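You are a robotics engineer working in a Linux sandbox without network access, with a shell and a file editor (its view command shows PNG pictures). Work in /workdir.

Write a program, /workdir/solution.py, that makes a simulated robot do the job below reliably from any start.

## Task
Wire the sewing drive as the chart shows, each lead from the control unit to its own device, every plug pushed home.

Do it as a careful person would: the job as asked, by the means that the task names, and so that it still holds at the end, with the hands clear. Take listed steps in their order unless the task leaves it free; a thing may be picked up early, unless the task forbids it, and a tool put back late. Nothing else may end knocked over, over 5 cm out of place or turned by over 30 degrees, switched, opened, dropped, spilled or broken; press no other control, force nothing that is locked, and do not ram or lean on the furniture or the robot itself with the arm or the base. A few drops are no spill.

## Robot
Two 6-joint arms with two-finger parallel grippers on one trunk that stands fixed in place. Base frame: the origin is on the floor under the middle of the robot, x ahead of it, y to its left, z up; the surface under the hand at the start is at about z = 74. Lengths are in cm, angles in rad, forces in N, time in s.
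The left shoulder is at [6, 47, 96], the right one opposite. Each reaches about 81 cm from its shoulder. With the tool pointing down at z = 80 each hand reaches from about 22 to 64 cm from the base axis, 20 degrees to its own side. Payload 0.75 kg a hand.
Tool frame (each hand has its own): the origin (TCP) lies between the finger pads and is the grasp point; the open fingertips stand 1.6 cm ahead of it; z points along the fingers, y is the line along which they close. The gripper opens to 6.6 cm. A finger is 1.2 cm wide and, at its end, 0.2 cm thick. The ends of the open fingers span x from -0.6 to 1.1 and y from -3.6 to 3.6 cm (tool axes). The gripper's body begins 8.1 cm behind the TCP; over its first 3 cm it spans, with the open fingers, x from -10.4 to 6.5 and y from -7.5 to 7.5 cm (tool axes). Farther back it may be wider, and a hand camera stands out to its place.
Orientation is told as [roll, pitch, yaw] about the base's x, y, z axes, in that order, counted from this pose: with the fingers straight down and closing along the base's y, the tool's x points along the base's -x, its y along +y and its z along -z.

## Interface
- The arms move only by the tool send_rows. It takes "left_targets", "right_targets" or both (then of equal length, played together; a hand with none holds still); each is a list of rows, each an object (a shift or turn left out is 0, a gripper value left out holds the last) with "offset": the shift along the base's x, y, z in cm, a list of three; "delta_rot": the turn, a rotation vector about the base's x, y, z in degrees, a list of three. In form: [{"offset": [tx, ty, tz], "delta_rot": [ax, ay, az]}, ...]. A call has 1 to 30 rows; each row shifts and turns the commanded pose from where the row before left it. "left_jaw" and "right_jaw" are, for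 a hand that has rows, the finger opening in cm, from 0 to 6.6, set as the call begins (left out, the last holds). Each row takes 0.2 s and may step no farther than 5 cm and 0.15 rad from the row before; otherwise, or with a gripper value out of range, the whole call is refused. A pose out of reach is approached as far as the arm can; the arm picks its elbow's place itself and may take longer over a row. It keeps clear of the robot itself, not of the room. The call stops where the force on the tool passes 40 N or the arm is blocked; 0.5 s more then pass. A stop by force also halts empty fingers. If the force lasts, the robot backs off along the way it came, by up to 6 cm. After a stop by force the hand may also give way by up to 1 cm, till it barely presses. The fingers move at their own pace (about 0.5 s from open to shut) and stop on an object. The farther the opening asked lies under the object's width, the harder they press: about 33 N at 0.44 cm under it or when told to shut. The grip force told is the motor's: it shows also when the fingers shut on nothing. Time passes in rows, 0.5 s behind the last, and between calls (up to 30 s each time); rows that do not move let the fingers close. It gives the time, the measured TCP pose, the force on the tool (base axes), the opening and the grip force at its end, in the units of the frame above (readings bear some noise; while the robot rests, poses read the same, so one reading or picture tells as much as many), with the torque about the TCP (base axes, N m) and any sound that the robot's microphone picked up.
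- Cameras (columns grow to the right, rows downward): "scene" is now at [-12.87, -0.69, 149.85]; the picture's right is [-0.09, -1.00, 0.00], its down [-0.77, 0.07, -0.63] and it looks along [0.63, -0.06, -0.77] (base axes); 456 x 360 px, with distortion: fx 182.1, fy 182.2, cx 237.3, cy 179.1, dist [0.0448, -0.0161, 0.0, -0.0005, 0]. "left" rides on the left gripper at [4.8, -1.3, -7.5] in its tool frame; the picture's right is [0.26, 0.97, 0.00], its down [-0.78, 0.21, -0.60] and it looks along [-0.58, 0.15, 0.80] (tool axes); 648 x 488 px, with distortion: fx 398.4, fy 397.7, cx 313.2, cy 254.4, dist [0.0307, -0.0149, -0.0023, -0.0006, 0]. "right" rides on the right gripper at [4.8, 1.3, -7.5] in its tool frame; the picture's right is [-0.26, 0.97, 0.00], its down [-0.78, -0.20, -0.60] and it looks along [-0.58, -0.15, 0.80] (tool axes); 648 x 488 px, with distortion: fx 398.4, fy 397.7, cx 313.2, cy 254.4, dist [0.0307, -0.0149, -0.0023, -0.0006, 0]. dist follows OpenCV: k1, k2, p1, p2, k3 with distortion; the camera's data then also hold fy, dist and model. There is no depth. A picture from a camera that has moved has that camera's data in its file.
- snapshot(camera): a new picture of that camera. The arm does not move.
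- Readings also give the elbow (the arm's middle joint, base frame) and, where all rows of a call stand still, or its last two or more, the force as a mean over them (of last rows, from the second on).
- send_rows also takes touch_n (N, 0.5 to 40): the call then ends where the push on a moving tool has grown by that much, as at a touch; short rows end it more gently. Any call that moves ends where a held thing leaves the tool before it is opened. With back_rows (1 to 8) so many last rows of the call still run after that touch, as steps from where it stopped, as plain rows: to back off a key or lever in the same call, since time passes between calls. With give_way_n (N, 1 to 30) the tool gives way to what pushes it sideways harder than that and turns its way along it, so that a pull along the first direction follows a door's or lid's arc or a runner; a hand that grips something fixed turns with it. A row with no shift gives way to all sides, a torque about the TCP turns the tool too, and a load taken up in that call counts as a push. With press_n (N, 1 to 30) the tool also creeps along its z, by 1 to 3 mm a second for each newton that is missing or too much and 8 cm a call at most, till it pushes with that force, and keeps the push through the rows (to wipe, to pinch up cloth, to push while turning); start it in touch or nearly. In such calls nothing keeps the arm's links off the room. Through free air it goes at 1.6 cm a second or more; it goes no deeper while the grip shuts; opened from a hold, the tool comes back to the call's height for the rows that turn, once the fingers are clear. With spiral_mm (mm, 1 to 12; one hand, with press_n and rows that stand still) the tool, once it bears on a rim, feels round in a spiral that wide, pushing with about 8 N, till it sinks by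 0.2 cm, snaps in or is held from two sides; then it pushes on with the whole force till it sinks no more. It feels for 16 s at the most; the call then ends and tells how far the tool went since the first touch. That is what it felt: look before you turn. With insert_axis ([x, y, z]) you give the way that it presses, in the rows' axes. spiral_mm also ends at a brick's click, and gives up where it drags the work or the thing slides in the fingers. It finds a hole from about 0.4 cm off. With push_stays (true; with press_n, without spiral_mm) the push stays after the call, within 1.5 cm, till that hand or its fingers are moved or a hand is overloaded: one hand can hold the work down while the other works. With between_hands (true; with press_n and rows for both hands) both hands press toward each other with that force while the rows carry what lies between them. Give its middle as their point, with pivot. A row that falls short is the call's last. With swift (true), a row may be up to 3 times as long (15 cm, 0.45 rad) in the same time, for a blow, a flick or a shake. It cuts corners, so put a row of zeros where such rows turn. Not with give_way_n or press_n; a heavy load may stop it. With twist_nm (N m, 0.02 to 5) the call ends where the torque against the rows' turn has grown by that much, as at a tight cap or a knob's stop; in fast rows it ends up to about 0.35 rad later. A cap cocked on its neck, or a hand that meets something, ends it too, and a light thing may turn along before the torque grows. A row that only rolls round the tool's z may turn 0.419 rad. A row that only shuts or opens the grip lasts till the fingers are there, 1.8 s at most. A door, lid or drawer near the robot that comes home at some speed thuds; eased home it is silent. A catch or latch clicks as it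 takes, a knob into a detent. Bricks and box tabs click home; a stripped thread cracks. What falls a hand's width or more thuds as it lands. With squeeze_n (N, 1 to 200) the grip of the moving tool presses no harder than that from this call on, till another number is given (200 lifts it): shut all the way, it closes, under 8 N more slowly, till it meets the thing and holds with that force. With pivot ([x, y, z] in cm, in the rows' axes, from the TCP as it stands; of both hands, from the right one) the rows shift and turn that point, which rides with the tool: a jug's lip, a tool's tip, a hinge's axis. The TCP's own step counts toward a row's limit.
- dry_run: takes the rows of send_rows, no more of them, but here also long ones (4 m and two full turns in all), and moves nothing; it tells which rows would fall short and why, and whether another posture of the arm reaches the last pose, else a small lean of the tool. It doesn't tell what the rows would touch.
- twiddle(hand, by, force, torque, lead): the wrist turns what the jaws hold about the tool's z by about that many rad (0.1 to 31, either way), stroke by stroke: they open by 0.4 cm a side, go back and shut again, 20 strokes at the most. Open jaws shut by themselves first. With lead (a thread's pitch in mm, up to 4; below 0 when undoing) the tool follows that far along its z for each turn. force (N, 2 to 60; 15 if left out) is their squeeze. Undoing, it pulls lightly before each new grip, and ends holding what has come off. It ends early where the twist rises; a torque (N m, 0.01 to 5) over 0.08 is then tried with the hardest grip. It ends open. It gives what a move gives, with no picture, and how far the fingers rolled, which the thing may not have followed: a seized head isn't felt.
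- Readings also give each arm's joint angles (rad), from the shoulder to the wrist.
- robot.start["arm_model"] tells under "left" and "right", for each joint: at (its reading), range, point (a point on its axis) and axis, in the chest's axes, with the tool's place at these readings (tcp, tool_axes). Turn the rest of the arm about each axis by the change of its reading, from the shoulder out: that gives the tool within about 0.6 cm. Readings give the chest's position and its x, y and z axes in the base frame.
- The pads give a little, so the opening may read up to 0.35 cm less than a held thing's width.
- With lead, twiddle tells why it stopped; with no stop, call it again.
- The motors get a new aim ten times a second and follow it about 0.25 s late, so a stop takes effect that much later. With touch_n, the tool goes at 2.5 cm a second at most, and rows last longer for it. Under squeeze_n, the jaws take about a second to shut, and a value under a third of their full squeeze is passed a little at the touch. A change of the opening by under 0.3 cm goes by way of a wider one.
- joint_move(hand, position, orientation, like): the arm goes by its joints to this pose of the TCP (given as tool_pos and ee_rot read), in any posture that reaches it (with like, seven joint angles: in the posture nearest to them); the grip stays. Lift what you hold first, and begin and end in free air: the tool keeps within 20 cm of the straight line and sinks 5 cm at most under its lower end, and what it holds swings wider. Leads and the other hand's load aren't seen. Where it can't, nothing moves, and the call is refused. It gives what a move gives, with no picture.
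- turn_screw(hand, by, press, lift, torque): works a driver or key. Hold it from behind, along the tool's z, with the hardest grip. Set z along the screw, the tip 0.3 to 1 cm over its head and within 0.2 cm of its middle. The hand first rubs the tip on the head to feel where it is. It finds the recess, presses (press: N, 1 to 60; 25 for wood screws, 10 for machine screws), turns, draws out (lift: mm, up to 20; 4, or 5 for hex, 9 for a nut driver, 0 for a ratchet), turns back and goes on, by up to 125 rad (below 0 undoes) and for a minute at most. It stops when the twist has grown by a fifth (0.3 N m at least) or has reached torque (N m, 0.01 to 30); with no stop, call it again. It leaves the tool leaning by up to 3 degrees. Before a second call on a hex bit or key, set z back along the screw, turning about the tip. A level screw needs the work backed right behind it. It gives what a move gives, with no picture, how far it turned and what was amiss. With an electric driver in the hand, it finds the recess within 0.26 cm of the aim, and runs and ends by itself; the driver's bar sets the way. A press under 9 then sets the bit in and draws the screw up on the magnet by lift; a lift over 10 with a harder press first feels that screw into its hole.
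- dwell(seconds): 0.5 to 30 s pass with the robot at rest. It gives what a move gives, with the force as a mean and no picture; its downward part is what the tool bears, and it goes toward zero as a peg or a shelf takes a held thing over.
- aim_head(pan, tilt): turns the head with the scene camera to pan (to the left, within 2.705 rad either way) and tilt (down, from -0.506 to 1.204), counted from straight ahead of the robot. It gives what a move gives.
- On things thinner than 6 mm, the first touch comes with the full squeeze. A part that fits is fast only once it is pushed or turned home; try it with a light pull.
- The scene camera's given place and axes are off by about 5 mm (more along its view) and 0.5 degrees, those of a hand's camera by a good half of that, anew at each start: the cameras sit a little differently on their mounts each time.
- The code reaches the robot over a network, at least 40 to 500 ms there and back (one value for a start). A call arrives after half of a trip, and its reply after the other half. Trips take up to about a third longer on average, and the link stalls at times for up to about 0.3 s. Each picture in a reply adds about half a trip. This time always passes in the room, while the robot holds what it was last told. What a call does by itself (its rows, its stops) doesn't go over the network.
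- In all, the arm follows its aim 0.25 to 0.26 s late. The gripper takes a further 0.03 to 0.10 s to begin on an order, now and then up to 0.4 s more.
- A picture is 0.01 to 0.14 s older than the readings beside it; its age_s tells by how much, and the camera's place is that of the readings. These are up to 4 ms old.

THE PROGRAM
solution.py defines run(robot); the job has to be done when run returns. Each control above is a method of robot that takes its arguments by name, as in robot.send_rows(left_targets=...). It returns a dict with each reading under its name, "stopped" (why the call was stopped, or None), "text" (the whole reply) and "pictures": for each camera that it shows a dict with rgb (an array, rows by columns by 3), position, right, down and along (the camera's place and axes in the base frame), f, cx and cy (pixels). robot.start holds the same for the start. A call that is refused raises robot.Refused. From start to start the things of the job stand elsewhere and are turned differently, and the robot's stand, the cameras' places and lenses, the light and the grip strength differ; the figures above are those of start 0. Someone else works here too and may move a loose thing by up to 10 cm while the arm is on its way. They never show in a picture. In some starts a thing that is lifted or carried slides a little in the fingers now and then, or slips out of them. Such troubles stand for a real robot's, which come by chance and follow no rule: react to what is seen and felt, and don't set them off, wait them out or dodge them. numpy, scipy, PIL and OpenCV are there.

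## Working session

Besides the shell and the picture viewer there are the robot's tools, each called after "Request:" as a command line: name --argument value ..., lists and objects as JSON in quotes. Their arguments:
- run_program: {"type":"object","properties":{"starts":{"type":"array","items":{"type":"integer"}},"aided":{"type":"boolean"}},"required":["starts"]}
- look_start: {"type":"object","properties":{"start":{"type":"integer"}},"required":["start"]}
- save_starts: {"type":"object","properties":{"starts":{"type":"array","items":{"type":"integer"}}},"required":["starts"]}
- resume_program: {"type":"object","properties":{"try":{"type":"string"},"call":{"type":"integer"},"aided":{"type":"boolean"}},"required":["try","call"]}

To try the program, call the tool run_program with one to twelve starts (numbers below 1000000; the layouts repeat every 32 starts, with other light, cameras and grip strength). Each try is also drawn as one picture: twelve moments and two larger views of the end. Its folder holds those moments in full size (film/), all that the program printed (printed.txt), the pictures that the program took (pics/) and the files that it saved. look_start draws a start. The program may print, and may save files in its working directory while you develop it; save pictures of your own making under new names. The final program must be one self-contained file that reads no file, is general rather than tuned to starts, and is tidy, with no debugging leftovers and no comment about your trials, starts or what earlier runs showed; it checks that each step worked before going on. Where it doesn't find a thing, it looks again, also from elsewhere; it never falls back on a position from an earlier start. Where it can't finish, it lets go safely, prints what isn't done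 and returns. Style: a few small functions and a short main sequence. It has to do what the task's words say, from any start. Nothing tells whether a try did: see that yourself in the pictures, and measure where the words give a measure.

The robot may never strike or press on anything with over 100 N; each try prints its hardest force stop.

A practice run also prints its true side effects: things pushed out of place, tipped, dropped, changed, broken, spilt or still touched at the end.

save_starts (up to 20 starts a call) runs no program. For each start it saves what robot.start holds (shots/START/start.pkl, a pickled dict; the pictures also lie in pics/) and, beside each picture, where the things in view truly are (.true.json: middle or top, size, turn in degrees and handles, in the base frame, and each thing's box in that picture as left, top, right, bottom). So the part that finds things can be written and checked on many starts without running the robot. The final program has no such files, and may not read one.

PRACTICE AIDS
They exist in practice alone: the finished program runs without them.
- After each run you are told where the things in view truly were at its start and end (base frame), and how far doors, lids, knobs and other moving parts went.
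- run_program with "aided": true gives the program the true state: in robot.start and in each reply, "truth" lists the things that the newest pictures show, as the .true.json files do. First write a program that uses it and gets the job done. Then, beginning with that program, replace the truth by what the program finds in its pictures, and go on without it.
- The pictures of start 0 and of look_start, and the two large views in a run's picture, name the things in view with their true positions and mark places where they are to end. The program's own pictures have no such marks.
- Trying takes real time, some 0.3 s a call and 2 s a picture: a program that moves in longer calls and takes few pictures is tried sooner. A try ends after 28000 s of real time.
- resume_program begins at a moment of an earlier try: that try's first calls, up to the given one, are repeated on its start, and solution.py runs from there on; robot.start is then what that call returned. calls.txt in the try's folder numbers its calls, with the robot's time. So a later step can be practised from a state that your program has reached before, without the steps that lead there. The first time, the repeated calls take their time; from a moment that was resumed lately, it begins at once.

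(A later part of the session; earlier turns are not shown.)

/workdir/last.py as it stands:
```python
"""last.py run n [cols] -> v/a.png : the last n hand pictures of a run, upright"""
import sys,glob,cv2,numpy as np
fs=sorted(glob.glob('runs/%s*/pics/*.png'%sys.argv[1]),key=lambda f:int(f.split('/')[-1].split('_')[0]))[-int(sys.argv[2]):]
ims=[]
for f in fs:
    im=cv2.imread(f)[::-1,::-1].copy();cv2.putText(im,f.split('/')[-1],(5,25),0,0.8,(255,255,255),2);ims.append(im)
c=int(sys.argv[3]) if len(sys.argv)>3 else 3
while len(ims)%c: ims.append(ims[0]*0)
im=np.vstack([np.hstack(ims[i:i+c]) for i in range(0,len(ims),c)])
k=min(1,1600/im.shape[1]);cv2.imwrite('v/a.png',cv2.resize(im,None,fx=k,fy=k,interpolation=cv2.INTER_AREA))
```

```bash
cd /workdir && wc -l src/*.py && cat src/g_work.py
```

```text
    95 src/a_base.py
   103 src/b_rig.py
   166 src/c_view.py
   185 src/ce_plugs.py
   239 src/d_arm.py
   174 src/e_table.py
   468 src/f_plan.py
   590 src/g_work.py
  2020 total
# ---------------------------------------------------------------- getting about and looking

# Poses for first looks at the drive, for the left arm: x, y, z and yaw, pitch, roll in degrees.
FIRST_LOOKS = [(-23, 12, 17, -28, 8, 0), (-25, 10, 21, -15, 20, 0), (-13, 13, 9, -25, 20, 0),
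               (-16, 17, 14, 40, 10, 10), (-10, 30, 9, 0, 5, -10), (-16, 38, 16, -55, 0, 0)]
CHART_LOOKS = [(-20, 6, 22, -15, 35, 0), (-16, 14, 26, -35, 45, 0), (-24, 0, 28, 0, 40, 0)]
SLACK = 0.28   # a plug that looks farther out of its socket than this has not latched


class Workplace:
    def __init__(self, robot):
        self.arms = [Arm(robot, name) for name in ("left", "right")]
        self.leads, self.parked = {}, set()
        self.table = Table(self.leads)
        self.planner = Planner(self.arms, self.table)
        self.chart_votes = np.zeros((len(CIRCUITS), len(COLOURS)))
        self.ajar = None   # a plug that sticks in its socket but is not home, and that socket
        self.doubted = []   # the sockets that have failed a closing check

    def travel(self, arm, goal, opening=None, load=NO_LOAD):
        """Takes the hand to goal, with the other hand out of the way."""
        for other in self.arms:
            if other is not arm:
                self.park(other)
        self.parked.discard(arm)
        self.route(arm, goal, opening, load)

    def route(self, arm, goal, opening=None, load=NO_LOAD):
        """Goes up, across and down, by the first route that is clear."""
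        start, routes = arm.tool(), []
        stride, heights = (2.0, (11, 14, 19)) if len(load) else (4.0, (13, 10, 17, 8))
        width = arm.opening if opening is None else opening
        floor = min(0.8, *[clearance(T, width, self.leads, load) for T in (start, goal)]) - 0.15
        for back, righting, height in product((0, 5, 10), (0, 0.6), heights):
            up, over = [shifted(righted(T, righting), max(0, height - T[2, 3]) * Z) for T in (start, goal)]
            away, back_in = [shifted(T, -min(back, max(0, T[0, 3] + 22)) * X) for T in (up, over)]
            stops = [start, up, away, back_in, over, goal]
            path = [T for leg in zip(stops, stops[1:], (2, stride, stride, stride, 1.5)) for T in arm.swing(*leg)]
            path = [T for T, before in zip(path, [start] + path) if np.abs(gap(T, before)).max() > 1e-3] or [goal]
            harm = max(floor - min(clearance(T, width, self.leads, load) for T in path), 0)
            routes.append((harm + np.maximum(-0.1 - arm.room(np.array(path)), 0).sum(), path))
            if routes[-1][0] == 0:
                break
        note('      route', len(routes), min(r[0] for r in routes)) if len(routes) > 17 else None
        arm.follow(min(routes, key=lambda r: r[0])[1], opening=opening)

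    def park(self, arm):
        if arm not in self.parked:
            self.route(arm, tool_pose((-22, arm.base()[1, 3] + 44 * arm.side, 22)))
            self.parked.add(arm)

    def look_at_drive(self, arm, x, y, z, yaw, pitch, roll):
        goal = tool_pose((x, y * arm.side, z), *np.radians([yaw * arm.side, pitch, roll * arm.side]))
        if not arm.sightings:
            goal[:3, 3] = min(x, -22), goal[1, 3], max(z, 17)
        while arm.room(goal) < 0.1 and abs(goal[1, 3]) < 45:
            goal = shifted(goal, (-0.5, 2 * arm.side, 0))
        self.travel(arm, goal)
        view = arm.look()
        if arm.sightings and view.shares and not self.chart_is_read():
            self.read_chart(view)

    def get_bearings(self, arm):
        """Calibrates an arm on the drive, and reads the chart on the way."""
        for look in FIRST_LOOKS * 2:
            if len(arm.sightings) < len(FIRST_LOOKS):
                self.look_at_drive(arm, *look)
        if len(arm.sightings) < 3:
            raise Trouble(f"the {arm.name} camera does not find the drive")

    def read_chart(self, view):
        """Finds the chart, which stands loose, and counts the colours that its rows show."""
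        sighting = locate_camera(CHART_EDGES, view, np.diag([3.1, 4, 0.3, 0.02, 0.02, 0.04]) ** 2)
        note('chart at', sighting and gap(sighting[0], view.camera) * [1, 1, 1, 57, 57, 57])
        if sighting and abs(sighting[0][2, 3] - view.camera[2, 3]) < 1:
            spots = [[(0, u + du, v + dv) for u, du, dv in product(CHART_PLUGS, (-0.6, 0, 0.6), (-0.3, 0.3))]
                     for v in CHART_ROWS]
            pixels, shown = view.project(apply(CHART, spots), sighting[0])
            self.chart_votes += np.array([(view.sample(view.shares[c], pixels) * shown).sum(1) for c in COLOURS]).T

    def chart_is_read(self):
        return (self.chart_votes[linear_sum_assignment(-self.chart_votes)] > 3).sum() >= len(CIRCUITS) - 1

    def assign_leads(self):
        for arm, look in product(self.arms, CHART_LOOKS):
            if not self.chart_is_read():
                self.look_at_drive(arm, *look)
        if not self.chart_is_read():
            raise Trouble("the chart cannot be read")
        rows, columns = linear_sum_assignment(-self.chart_votes)
        note('chart', self.chart_votes[rows, columns], [COLOURS[c] for c in columns])
        self.leads.update({COLOURS[c]: Lead(COLOURS[c], CIRCUITS[r]) for r, c in zip(rows, columns)})

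    def look_down(self, place, height=18.0, yaw=0.0, rather=None, asides=(0, 4, 8, 14)):
        """A picture of a place from as steeply above as an arm can get; None if neither gets there."""
        def awkwardness(option):
            arm, pitch, aside = option
            return pitch + 0.04 * aside + 0.3 * (arm is not (rather or self.arms[int(place[1] < arm.base()[1, 3])]))

        for arm, pitch, aside in sorted(product(self.arms, np.radians([-22, -12, 0, 12, 22]), asides), key=awkwardness):
            goal = tool_pose((0, 0, height), yaw, pitch)
            camera = goal @ arm.mount()
            ray = camera[:3, 2] - 0.12 * camera[:3, 1]
            looked_at = camera[:3, 3] - ray * camera[2, 3] / ray[2]
            goal = shifted(goal, np.r_[place[:2], 0] - looked_at + aside * arm.side * Y)
            if arm.room(goal) > 0.03 and clearance(goal, OPEN, self.leads) > 1:
                self.travel(arm, goal, OPEN)
                return arm.look()
        return None

    def look_at_table(self, place, height=18.0, yaw=0.0, rather=None):
        view = self.look_down(place, height, yaw, rather)
        if view:
            self.table.update(view)

    def search(self, leads, near):
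        """Looks over the table, from near outward and then from closer, till these leads' plugs are accounted for."""
        middle = self.arms[0].base()[1, 3]
        high = [((-13, middle + y), 21, 0) for y in (-44, -27, -9, 9, 27, 44)]
        low = [((x, y), 13, yaw) for y in np.arange(-48, 49, 12) for x, yaw in ((-6, 0), (-20, 0.6 * np.sign(y)))]
        for stations in (high, low):
            for place, height, yaw in sorted(stations, key=lambda s: np.linalg.norm(np.subtract(s[0], near[:2]))):
                missing = [lead for lead in leads if len(self.table.loose(lead)) < len(lead.empty_sockets())]
                if any(stations is high or self.table.shows_cable(lead, place) for lead in missing):
                    self.look_at_table(place, height, yaw)

    def job_on_table(self):
        """The next job, for a plug and a spot that have been seen since anything was last moved."""
        searched = False
        for _ in range(10):
            job = self.planner.next_job()
            unseen = [T for T in (job.spot, job.landing)
                      if T is not None and covered(self.table.seen, T, (-2, 2), (0, 2)) < 8]
            if job is NO_JOB:
                if searched:
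                    break
                self.table.plugs, searched = [], True
                self.search(self.planner.begun() or self.leads.values(), self.arms[0].tool()[:3, 3])
            elif not self.table.is_fresh(job.grasp.plug):
                plug = job.grasp.plug
                self.look_at_table(plug.pose[:3, 3], rather=job.grasp.arm)
                self.table.forget(plug)
                self.search([self.leads[plug.colour]], plug.pose[:3, 3])
            elif unseen and not searched:
                self.look_at_table(unseen[0][:3, 3], rather=job.grasp.arm)
            else:
                break
        return job

    def choose_job(self):
        """First a plug that is ajar; a lead whose second plug can't be got at is begun afresh."""
        job, self.ajar = self.planner.job_for_ajar(*self.ajar) if self.ajar else NO_JOB, None
        if job.cost < HOPELESS:
            return job
        job = self.job_on_table()
        for lead in self.planner.begun():
            if job.cost + 3 * lead.setbacks > HOPELESS:
                y = lead.home.pop()
                afresh = self.planner.job_afresh(lead, y)
                if afresh is not NO_JOB:
                    lead.setbacks = 0
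                    return afresh
                lead.home.add(y)
        return job

    def inspect(self, lead, y, view, slack):
        """Notes whether a socket's plug is home within this slack, ajar or missing; in doubt it looks again."""
        home, found, outs = home_pose(y), [], []
        for yaw in (None, 0.0, 0.5 * np.sign(y + 0.1), -0.3 * np.sign(y + 0.1)):
            view = view if yaw is None else self.look_down((-1, y), 14, yaw, asides=(0, 4))
            seen = view and plug_in_socket(view, lead, y)
            if seen:
                found.append(seen)
                outs.append(home[0, 3] - seen.pose[0, 3] + max(0, np.linalg.norm(seen.pose[1:3, 0]) - 0.12) * 5)
            if len(found) > 1 or (found and outs[0] < 0.6 * slack):
                break
        if found and np.mean(outs) < slack:
            lead.home.add(y)
        else:
            lead.home.discard(y)
            self.ajar = (found[-1], y) if found else None
        return view

    def heard_a_pop(self):
        heard = any(arm.popped for arm in self.arms)
        for arm in self.arms:
            arm.popped = False
        return heard

    def all_still_home(self):
        view = None
        for y, lead in sorted((y, lead) for lead in self.leads.values() for y in lead.home):
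            view = self.inspect(lead, y, view, SLACK + 0.1 * self.doubted.count(y))
            if y not in lead.home:
                self.doubted.append(y)
                return False
        return True

    def undone(self):
        return [f"the {lead.colour} lead is not in the {lead.place_name(y)}"
                for lead in self.leads.values() for y in lead.empty_sockets()]


# ---------------------------------------------------------------- handling a plug

# Steps in a plug's frame from which a fit of its outline may start.
SLIDES = [(x, 0, z, 0, pitch, 0) for x, z, pitch in [(0, 0, 0), (0.6, 0, 0), (-0.6, 0, 0), (0, -0.5, 0), (0, 0.5, 0),
                                                     (0, 0, 0.3), (0, 0, -0.3), (-1.2, 0, 0), (1.2, 0, 0)]]
SHIFTS = [(*shift, 0, 0, 0) for shift in np.r_[[(0, 0, 0)], 0.6 * np.eye(3), -0.6 * np.eye(3)]]
# Shifts along y and z with which a socket is tried.
AIMS = [(0, 0), (0, 0), (0, 0.17), (0, -0.17), (0.17, 0), (-0.17, 0)]
LIFT = 11.0   # the height at which the grip is checked before a hoist


class Errand:
    """One job under way. hold is the tool's pose in the frame of the plug between the fingers, width their opening."""

    def __init__(self, place, job):
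        self.place, self.job, self.arm = place, job, job.grasp.arm
        self.lead = place.leads[job.grasp.plug.colour]
        self.colour, self.shape = self.lead.colour, self.lead.shape
        self.hold, self.width = job.grasp.hold, 0.0
        _, y, z = job.grasp.plug.pose[:3, 3]
        # The socket in which the plug's tip sticks, if any.
        self.socket = min(self.lead.sockets, key=lambda s: abs(s - y)) if z > SOCKET_Z - 0.7 else None
        self.lifted = self.latched = False
        self.drift = np.zeros(2)   # how far the plug strayed along y and z as the last push began
        self.spots = []   # where plugs were laid down
        self.way_back = None   # the spot that the plug was taken from, while its lead is not yet free of the others

    def perform(self):
        job = self.job
        lying = self.hover()
        if lying is None:
            return
        self.pick_up(lying)
        if self.socket is None:
            self.draw_out()
            self.way_back = None if job.landing is None else self.arm.tool() @ inverse(job.grasp.hold)
        else:
            self.check_hold()
            if job.landing is None and job.spot is None and self.push_home(home_pose(self.socket)):
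                return self.let_go()
            self.pull_out(home_pose(self.socket))
        self.lifted = True
        if job.landing is not None:
            self.hoist()
        if job.socket is None:
            return self.put_down(job.spot)
        if job.relay:
            self.hand_over(*job.relay)
        way = way_into(self.arm, self.lead, job.socket, self.hold, self.place.leads, 0.0)
        self.seat(way[1]) if way else self.put_down()

    def plug(self):
        return self.arm.tool() @ inverse(self.hold)

    def sight_plug(self, view):
        """The plug under the open fingers, seen from close by."""
        plug, shape, slides = self.job.grasp.plug, self.shape, SLIDES[:3]
        seen = fit_plug(view, self.colour, shape, plug.pose, (0.4, 0.4, 0.12, 0.08, 0.05, 0.15), slides)
        if seen.score < 0.75 and self.socket is None:   # its cable may prop it up or hold it on its edge
            rolls, ground = [0] if shape.round else [0, np.pi / 4, -np.pi / 4, np.pi / 2], upright(plug.pose)
            ground[2, 3] = 0.1
            ways = [ground @ pose((axis_height(shape, roll) + abs(tilt)) * Z, turn(tilt * Y)) @ leaning(roll)
                    for roll, tilt in product(rolls, (0, 0.4, -0.4))]
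            fits = [fit_plug(view, self.colour, shape, way, (0.5, 0.45, 0.4, 0.2, 0.2, 0.2), slides) for way in ways]
            fits.append(fit_plug(view, self.colour, shape, plug.pose, (0.6, 0.6, 0.12, 0.08, 0.05, 0.2), SHIFTS))
            note('propped', seen.score, np.array([f.score for f in fits]))
            seen = max(fits + [seen], key=lambda fit: fit.score + 0.1 * (fit is seen))
        note('hover fit', seen.score, gap(seen.pose, plug.pose) * [1, 1, 1, 57, 57, 57], 'roll %d' % np.degrees(roll_of(seen.pose, shape)), truth_gap(seen))
        if seen.score < 0.35:
            raise Trouble(f"the {self.colour} plug is no longer where it was seen")
        return seen

    def hover(self):
        """Brings the fingers over the plug and tells its pose; None if it lies so that a new plan is needed."""
        arm, grasp, shape = self.arm, self.job.grasp, self.shape
        over = upright(grasp.plug.pose) @ leaning(grasp.lean) @ pose((2.8 + abs(grasp.lean)) * Z) @ self.hold
< truncated lines 289-295 >
...se
        seen, planned = right_way_round(view, seen), grasp.plug.pose
        roll = roll_of(seen.pose, shape)
        lying = shifted(seen.pose, max(axis_height(shape, roll) - seen.pose[2, 3], -0.15) * Z)
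        turned = lying[:3, 0] @ planned[:3, 0] < 0 or abs(np.sin(roll - roll_of(planned, shape))) > 0.3
        tilted = abs(tilt_of(lying) - tilt_of(planned)) > 0.18
        cramped = arm.room(upright(lying) @ leaning(grasp.lean) @ self.hold) < -0.02
        if turned or ((tilted or cramped) and grasp.plug.score < SEEN_CLOSELY):
            self.place.table.trust(self.colour, lying)
            note('TROUBLE replan', 'cramped' * int(cramped), 'roll %d tilt %d' % (np.degrees(roll), np.degrees(tilt_of(lying))))
            return None
        return lying

    def close_on(self, grasp, frame):
        """Shuts the fingers on the plug that has this frame, and tells the hold that they have on it."""
        arm = grasp.arm
        note('down', gap(arm.tool(), frame @ grasp.hold) * [1, 1, 1, 57, 57, 57])
        arm.grip(0)
        note('width', arm.opening)
        excess = arm.opening - grasp.opening + 2 * FINGER_GAP
        if not -0.4 < excess < (0.15 if self.shape.round or grasp.edgewise else 0.5 * abs(grasp.lean) - 0.03):
            raise Trouble(f"the fingers did not close squarely on the {self.colour} plug alone")
        self.width = arm.opening
        reached = inverse(frame) @ arm.tool()
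        return nudged(reached, -gap(reached, grasp.hold) * [0, 1, 0, 1, 0, 1])

    def pick_up(self, lying):
        frame = upright(lying) @ leaning(self.job.grasp.lean)
        goal = frame @ self.hold
        self.arm.go(shifted(goal, 1.3 * frame[:3, 2]))
        self.arm.glide(shifted(goal, 1.3 * frame[:3, 2]), goal, 0.45)
        self.hold = true_hold(self.close_on(self.job.grasp, frame), lying)

    def draw_out(self):
        """Slides the plug back from under a cable that crosses it."""
        arm, length = self.arm, BODY_END + self.shape.tip - self.job.grasp.along + 2.5
        for distance in (length, length - 2) if self.job.grasp.crossed else ():
            goal = shifted(arm.tool(), 0.4 * Z - distance * self.plug()[:3, 0])
            if arm.room(goal) > -0.02 and clearance(goal, arm.opening, self.place.leads) > 0.2:
                return arm.go(goal, 0.8)

    def check_hold(self):
        """Sees how the plug sits between the fingers now."""
        view, expected = self.arm.look(), self.plug()
        seen = fit_plug(view, self.colour, self.shape, expected, (0.15, 0.06, 0.1, 0.02, 0.05, 0.02))
        if seen.score < 0.7 or apart(seen.pose, expected) > 0.25:
            slid = fit_plug(view, self.colour, self.shape, expected, (0.8, 0.06, 0.6, 0.02, 0.3, 0.02), SLIDES)
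            seen = slid if slid.score > max(seen.score + 0.05, 0.55) else seen
        note('hold fit', view.located, seen.score, gap(inverse(expected) @ seen.pose, np.eye(4)) * [1, 1, 1, 57, 57, 57], truth_gap(seen), self.arm.opening)
        if seen.score < 0.3:
            raise Trouble(f"the {self.colour} plug is not seen between the fingers as it should be")
        self.hold = inverse(seen.pose) @ self.arm.tool()

    def check_grip(self):
        if not self.arm.holds() or self.arm.opening < 0.5 * self.width:
            raise Trouble(f"the {self.colour} plug has slipped out of the fingers")

    def carry(self, tool):
        self.place.travel(self.arm, tool, load=apply(inverse(self.hold), np.concatenate(whole(self.shape))))
        self.check_grip()

    def lift_free(self, top):
        """Lifts the plug by stages, and stops where its lead takes a finished one along."""
        arm = self.arm
        low = shifted(arm.tool(), (LIFT - arm.tool()[2, 3]) * Z)
        rise = arm.swing(low, top, 2.0)
        for tool in (low, rise[len(rise) // 5], rise[len(rise) * 2 // 5]):
            self.carry(tool)
            if arm.popped:
                raise Trouble(f"the {self.colour} lead has caught another")
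        self.way_back = None
        self.carry(top)

    def hoist(self):
        """Lifts the whole lead out from among the others and lays its other plug down on top of them."""
        arm, spot, here = self.arm, self.job.landing, self.plug()[:3, 3]
        here[0] = np.clip(here[0], -17, -11)
        for start in np.linspace(here, spot[:3, 3], 6):
            way = way_to_hoist(arm, self.shape, self.hold, self.job.grasp.edgewise, start, spot)
            if arm.room(way).min() > 0.05:
                break
        self.place.table.lose(self.lead)
        note('hoist', [brief(T) + ' pitch %d' % np.degrees(np.arccos(-T[2, 2])) for T in way], arm.room(way))
        self.lift_free(way[0])
        note(peek('up', self))
        for tool in way[1:]:
            arm.ease(tool)
            self.check_grip()
        note(peek('on', self))
        self.place.table.plugs.append(Plug(self.colour, spot, 0.0))
        self.lead.landings.append(spot)
        self.spots.append(spot)

    def reach_for(self, grasp, meeting):
        """Brings the other hand's fingers round the held plug, led by its own camera; tells the plug's pose."""
        taker, frame = grasp.arm, meeting
        holder = giving_pose(np.eye(4), taker, self.hold), self.arm.opening
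        self.place.parked.discard(taker)
        self.place.route(taker, drawn_back(frame @ grasp.hold, 9), grasp.opening)
        frame = self.arm.tool() @ inverse(holder[0])
        for back, spread, tries in ((4.5, (0.7, 0.7, 0.7, 0.05, 0.04, 0.14), SHIFTS),
                                    (2.6, (0.3, 0.3, 0.3, 0.05, 0.04, 0.06), SHIFTS[:1])):
            taker.go(drawn_back(frame @ grasp.hold, back), 1.0)
            view = taker.look()
            seen = fit_plug(view, self.colour, self.shape, frame, spread, tries, [holder])
            note('relay fit', view.located, seen.score, gap(inverse(frame) @ seen.pose, np.eye(4)) * [1, 1, 1, 57, 57, 57], truth_gap(seen))
            if seen.score < 0.4:
                raise Trouble(f"the {taker.name} camera does not find the {self.colour} plug in the other hand")
            frame = seen.pose
        taker.glide(drawn_back(frame @ grasp.hold, back), frame @ grasp.hold, 0.45)
        return frame

    def hand_over(self, grasp, meeting):
        """Passes a plug that is held edgewise to the other hand; the hand that ends up empty draws back."""
        self.carry(giving_pose(meeting, grasp.arm, self.hold))
        empty = grasp.arm
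        try:
            self.hold = self.close_on(grasp, self.reach_for(grasp, meeting))
            note(peek('both', self))
            empty, self.arm, self.job = self.arm, grasp.arm, self.job._replace(grasp=grasp)
        finally:
            self.release(empty)
            empty.go(drawn_back(empty.tool(), 9), 1.0)
        self.check_grip()

    @staticmethod
    def release(arm, width=1.3):
        """Opens the fingers just enough for a plug that may turn between them to this width."""
        opening = min(OPEN, max(arm.opening, width) + 1.0)
        for _ in range(3):
            arm.grip(opening)
            if arm.opening > opening - 0.25:
                break

    def let_go(self):
        self.release(self.arm, 2 * self.shape.half_width - 0.15)
        self.arm.go(shifted(drawn_back(self.arm.tool(), 3), 1.5 * Z), 1.0)

    def put_down(self, spot=None):
        spot = self.place.planner.refuge(self.job.grasp, self.plug()) if spot is None else spot
        note('put down', brief(spot))
        goal = way_down(spot, self.job.grasp)
        if apart(spot, self.plug()) > 2:
            self.carry(shifted(goal, 1.5 * Z))
        else:
            self.arm.go(shifted(self.arm.tool(), 0.6 * Z))
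        self.arm.go(goal, 0.8)
        self.let_go()
        self.spots.append(spot)

    def seat(self, roll):
        """Brings the plug to its socket and pushes it home."""
        def before(distance):
            return shifted(home, -(self.shape.tip + distance) * X) @ self.hold

        arm, y = self.arm, self.job.socket
        home = home_pose(y, roll)
        self.carry(shifted(before(4.5), 3 * Z))
        self.check_hold()
        for aim in AIMS:
            if not way_into(arm, self.lead, y, self.hold, self.place.leads, 0.0, [roll]):
                raise Trouble(f"the {self.colour} plug sits too awkwardly in the fingers")
            home = shifted(home_pose(y, roll), (0, *(aim - 0.7 * self.drift)))
            arm.go(before(4.2))
            arm.go(before(2.2), 0.7)
            self.check_hold()
            arm.follow([before(1.7)], learning=0.7)
            arm.glide(before(1.7), before(0.5), 0.3)
            arm.glide(before(0.5), before(0.14), 0.18)
            note('at rim', gap(arm.tool(), before(0.14)) * [1, 1, 1, 57, 57, 57], 'room', arm.room(arm.tool()), arm.force)
            self.socket = y
            if self.push_home(home):
                return self.let_go()
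            self.pull_out(home)
        raise Trouble(f"the {self.colour} plug does not go into the {self.lead.place_name(y)}")

    def drive(self, home, way):
        """Pushes the plug in (way 1) or pulls it out (way -1), harder only while it rests.

        True once it has snapped in or stands firm at its full depth. A stop undoes that: the robot then backs off.
        """
        arm, force, stops, off = self.arm, 2.0, 0, gap(self.plug(), home)
        for step in range(60):
            depth = off[0] + self.shape.tip
            aim = nudged(home, off * np.r_[1, [0.5 * (depth > 0.5)] * 5])
            stopped = arm.push(shifted(aim, way * (0.08 + 0.25 * ramp(force, 6, 2)) * X) @ self.hold, way * force)
            moved, off = way * (self.plug()[0, 3] - aim[0, 3]), gap(self.plug(), home)
            note('  push' if way > 0 else '  pull', force, off * [1, 1, 1, 57, 57, 57], arm.force, stopped and 'stopped', 'snap' in arm.reply['text'])
            astray = np.hypot(*off[1:3])
            firm = force > 13 and moved < 0.05 and -0.15 < off[0] < 0.25 and astray < 0.45
            self.latched = way > 0 and not stopped and ("snap" in arm.reply["text"] or firm)
            self.drift = off[1:3] if way > 0 and step == 0 else self.drift
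            force = max(2.0, force + (-3 if stopped else np.clip(2.5 - 25 * moved, -3, 2.5)))
            stops += bool(stopped)
            through = off[0] > 0.6 if way > 0 else off[0] < -self.shape.tip - 0.2
            on_rim = way > 0 and depth < (0.1 if astray < 0.22 else 0.45)
            if self.latched or through or stops > 1 or force > (11 if on_rim else 24) or astray > 0.7:
                break
        arm.relax()
        return self.latched

    def push_home(self, home):
        """True if the plug is felt to latch, or is seen to be all the way in after the push has failed."""
        if not self.drive(home, 1):
            self.check_hold()
            self.latched = self.plug()[0, 3] - home[0, 3] > -0.12
        return self.latched

    def pull_out(self, home):
        """Draws the plug out of its socket, and makes sure that the fingers have not slid off it instead."""
        def sticks():
            return self.plug()[0, 3] - home[0, 3] > 0.4 - self.shape.tip

        self.drive(home, -1)
        self.check_grip()
        if not sticks():
            self.arm.go(shifted(home, -(self.shape.tip + 2) * X) @ self.hold, 0.7)
            self.check_grip()
            self.check_hold()
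        if sticks():
            raise Trouble(f"the {self.colour} plug does not come out of its socket")
        self.socket, self.arm.popped = None, False

    def give_up(self):
        """Lays down what the hand may still hold, and lifts the hand away."""
        for attempt in range(3):
            self.arm.relax()
            aloft = self.arm.holds() and self.lifted and self.socket is None
            try:
                return self.put_down(self.way_back) if aloft and attempt < 2 else self.let_go()
            except Trouble as trouble:
                print(trouble)


# ---------------------------------------------------------------- the job

def carry_out(place, job):
    errand, table, plug = Errand(place, job), place.table, job.grasp.plug
    note('JOB', errand.arm.name, plug.colour, 'cost %.1f grasp %.1f' % (job.cost, job.grasp.cost), job.grasp.along, 'pitch %d' % np.degrees(job.grasp.slant), 'back' * job.grasp.backward, 'lean %.1f' % job.grasp.lean, 'edge' * int(job.grasp.edgewise), 'relay %s slant %d' % (brief(job.relay.meeting), np.degrees(job.relay.grasp.slant)) if job.relay else '', 'crossed' * int(job.grasp.crossed), 'from', brief(plug.pose), 'roll %d' % np.degrees(roll_of(plug.pose, errand.shape)) if roll_of(plug.pose, errand.shape) else '', 'spot', job.spot is not None and brief(job.spot), 'landing', job.landing is not None and brief(job.landing), 'to', job.socket)
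    table.forget(plug)
    table.disturb()
    try:
        errand.perform()
    except Trouble as trouble:
        print(trouble)
        note('TROUBLE', trouble)
        place.planner.failed.append(job.grasp)
        errand.give_up()
    if errand.lifted:
        table.cables[plug.colour][:] = False
    if errand.socket is not None:
        place.inspect(errand.lead, errand.socket, errand.arm.look(), SLACK + 0.05 if errand.latched else -np.inf)
    seated = errand.socket in errand.lead.home
    errand.lead.setbacks = 0 if seated else errand.lead.setbacks + (1 if errand.lifted else 0.6)
    place.planner.in_hand = errand.lead if errand.lifted else place.planner.in_hand
    note('HOME', plug.colour, job.socket, peek('done', errand)) if seated else None
    if errand.lead.empty_sockets() and not place.ajar:
        for near in errand.spots[::-1] or [errand.arm.tool()]:
            place.look_at_table(near[:3, 3])
        place.search([errand.lead], near[:3, 3])


def survey(place):
    """Finds the drive, reads the chart and looks for the leads."""
    for arm in place.arms:
        place.get_bearings(arm)
    place.assign_leads()
    place.search(place.leads.values(), place.arms[1].tool()[:3, 3])
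    return True


def do_next_job(place):
    """True once there is nothing more that can be done."""
    if (place.heard_a_pop() or not place.undone()) and place.all_still_home() and not place.undone():
        return True
    job = place.choose_job()
    return job is NO_JOB or carry_out(place, job)


def clear_hands(place):
    for arm in place.arms:
        place.park(arm)
    return True


def persist(step, place, times):
    """Repeats a step till it tells that it is through."""
    for _ in range(times):
        try:
            if step(place):
                return True
        except Trouble as trouble:
            print(trouble)
            note('TROUBLE outside', trouble)
    return False


def run(robot):
    cv2.setNumThreads(1)
    place = Workplace(robot)
    if persist(survey, place, 3):
        persist(do_next_job, place, 70)
    persist(clear_hands, place, 3)
    note(peek('end', None))
    print("\n".join(place.undone()) or ("all plugs are home" if place.leads else "nothing is wired"))
```

View /workdir/runs/042_start332/film.png

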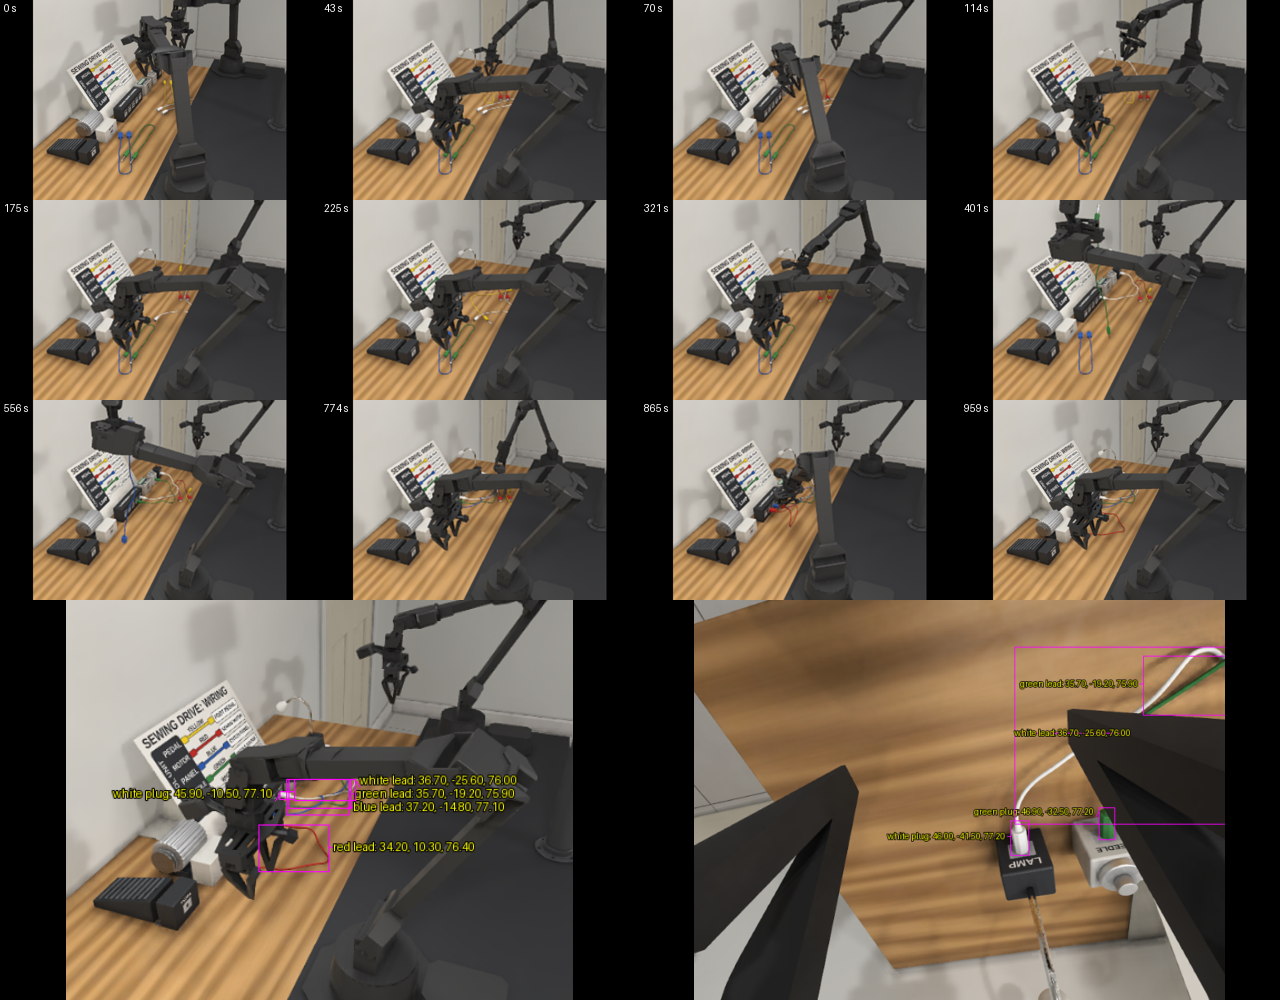

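```bash
cd /workdir && python last.py 042_start323 9 3 && cp v/a.png v/c323.png && python last.py 042_start324 9 3 && cp v/a.png v/c324.png && python last.py 042_start326 9 3 && cp v/a.png v/c326.png && python last.py 042_start335 9 3 && cp v/a.png v/c335.png; ls runs/042_start332/film; head -5 runs/042_start332/calls.txt
```

```text
00_0s.png
01_43s.png
02_70s.png
03_114s.png
04_175s.png
05_225s.png
06_321s.png
07_401s.png
08_556s.png
09_774s.png
10_865s.png
11_959s.png
1 4.6 s send_rows
2 8.3 s send_rows
3 8.4 s snapshot
4 10.8 s send_rows
5 10.9 s snapshot
```

```bash
cd /workdir && grep -n snapshot runs/042_start332/calls.txt | awk '{print NR, $0}' | sed -n 15,70p; ls runs/042_start332/pics | head -80 | tr '\n' ' '
```

```text
15 32:32 56.9 s snapshot
16 35:35 69.9 s snapshot
17 37:37 74.3 s snapshot
18 41:41 87.4 s snapshot
19 60:60 136.4 s snapshot
20 63:63 145.6 s snapshot
21 66:66 154.9 s snapshot
22 88:88 217.9 s snapshot
23 91:91 227.1 s snapshot
24 93:93 233.6 s snapshot
25 96:96 242.1 s snapshot
26 109:109 272.5 s snapshot
27 112:112 275.7 s snapshot
28 132:132 294.1 s snapshot
29 135:135 302.9 s snapshot
30 138:138 309.3 s snapshot
31 146:146 324.2 s snapshot
32 149:149 327.1 s snapshot
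33 170:170 346.1 s snapshot
34 173:173 358.8 s snapshot
35 175:175 362.8 s snapshot
36 178:178 372.1 s snapshot
37 195:195 419.0 s snapshot
38 198:198 422.2 s snapshot
39 227:227 448.3 s snapshot
40 229:229 452.3 s snapshot
41 234:234 467.1 s snapshot
42 242:242 484.7 s snapshot
43 245:245 487.8 s snapshot
44 273:273 513.2 s snapshot
45 276:276 522.4 s snapshot
46 278:278 525.7 s snapshot
47 281:281 533.0 s snapshot
48 303:303 592.4 s snapshot
49 307:307 604.6 s snapshot
50 311:311 616.8 s snapshot
51 326:326 656.2 s snapshot
52 329:329 659.0 s snapshot
53 348:348 676.8 s snapshot
54 350:350 681.8 s snapshot
55 353:353 690.5 s snapshot
56 356:356 704.4 s snapshot
57 360:360 718.6 s snapshot
58 368:368 733.8 s snapshot
59 371:371 737.0 s snapshot
60 391:391 755.2 s snapshot
61 393:393 758.9 s snapshot
62 395:395 763.9 s snapshot
63 398:398 772.2 s snapshot
64 413:413 810.5 s snapshot
65 416:416 813.5 s snapshot
66 437:437 833.0 s snapshot
67 439:439 837.4 s snapshot
68 444:444 852.0 s snapshot
69 453:453 872.6 s snapshot
70 456:456 875.7 s snapshot
000_left.json 000_left.png 000_right.json 000_right.png 000_scene.json 000_scene.png 004_left.json 004_left.png 006_left.json 006_left.png 009_left.json 009_left.png 011_left.json 011_left.png 014_left.json 014_left.png 016_left.json 016_left.png 020_right.json 020_right.png 022_right.json 022_right.png 025_right.json 025_right.png 027_right.json 027_right.png 030_right.json 030_right.png 032_right.json 032_right.png 035_right.json 035_right.png 037_right.json 037_right.png 040_right.json 040_right.png 045_left.json 045_left.png 047_left.json 047_left.png 053_right.json 053_right.png 078_left.json 078_left.png 082_right.json 082_right.png 086_right.json 086_right.png 113_left.json 113_left.png 117_right.json 117_right.png 119_right.json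 119_right.png 123_right.json 123_right.png 138_right.json 138_right.png 141_right.json 141_right.png 162_right.json 162_right.png 166_right.json 166_right.png 169_right.json 169_right.png 178_right.json 178_right.png 181_right.json 181_right.png 203_right.json 203_right.png 207_left.json 207_left.png 209_left.json 209_left.png 212_left.json 212_left.png 231_left.json 231_left.png 
```

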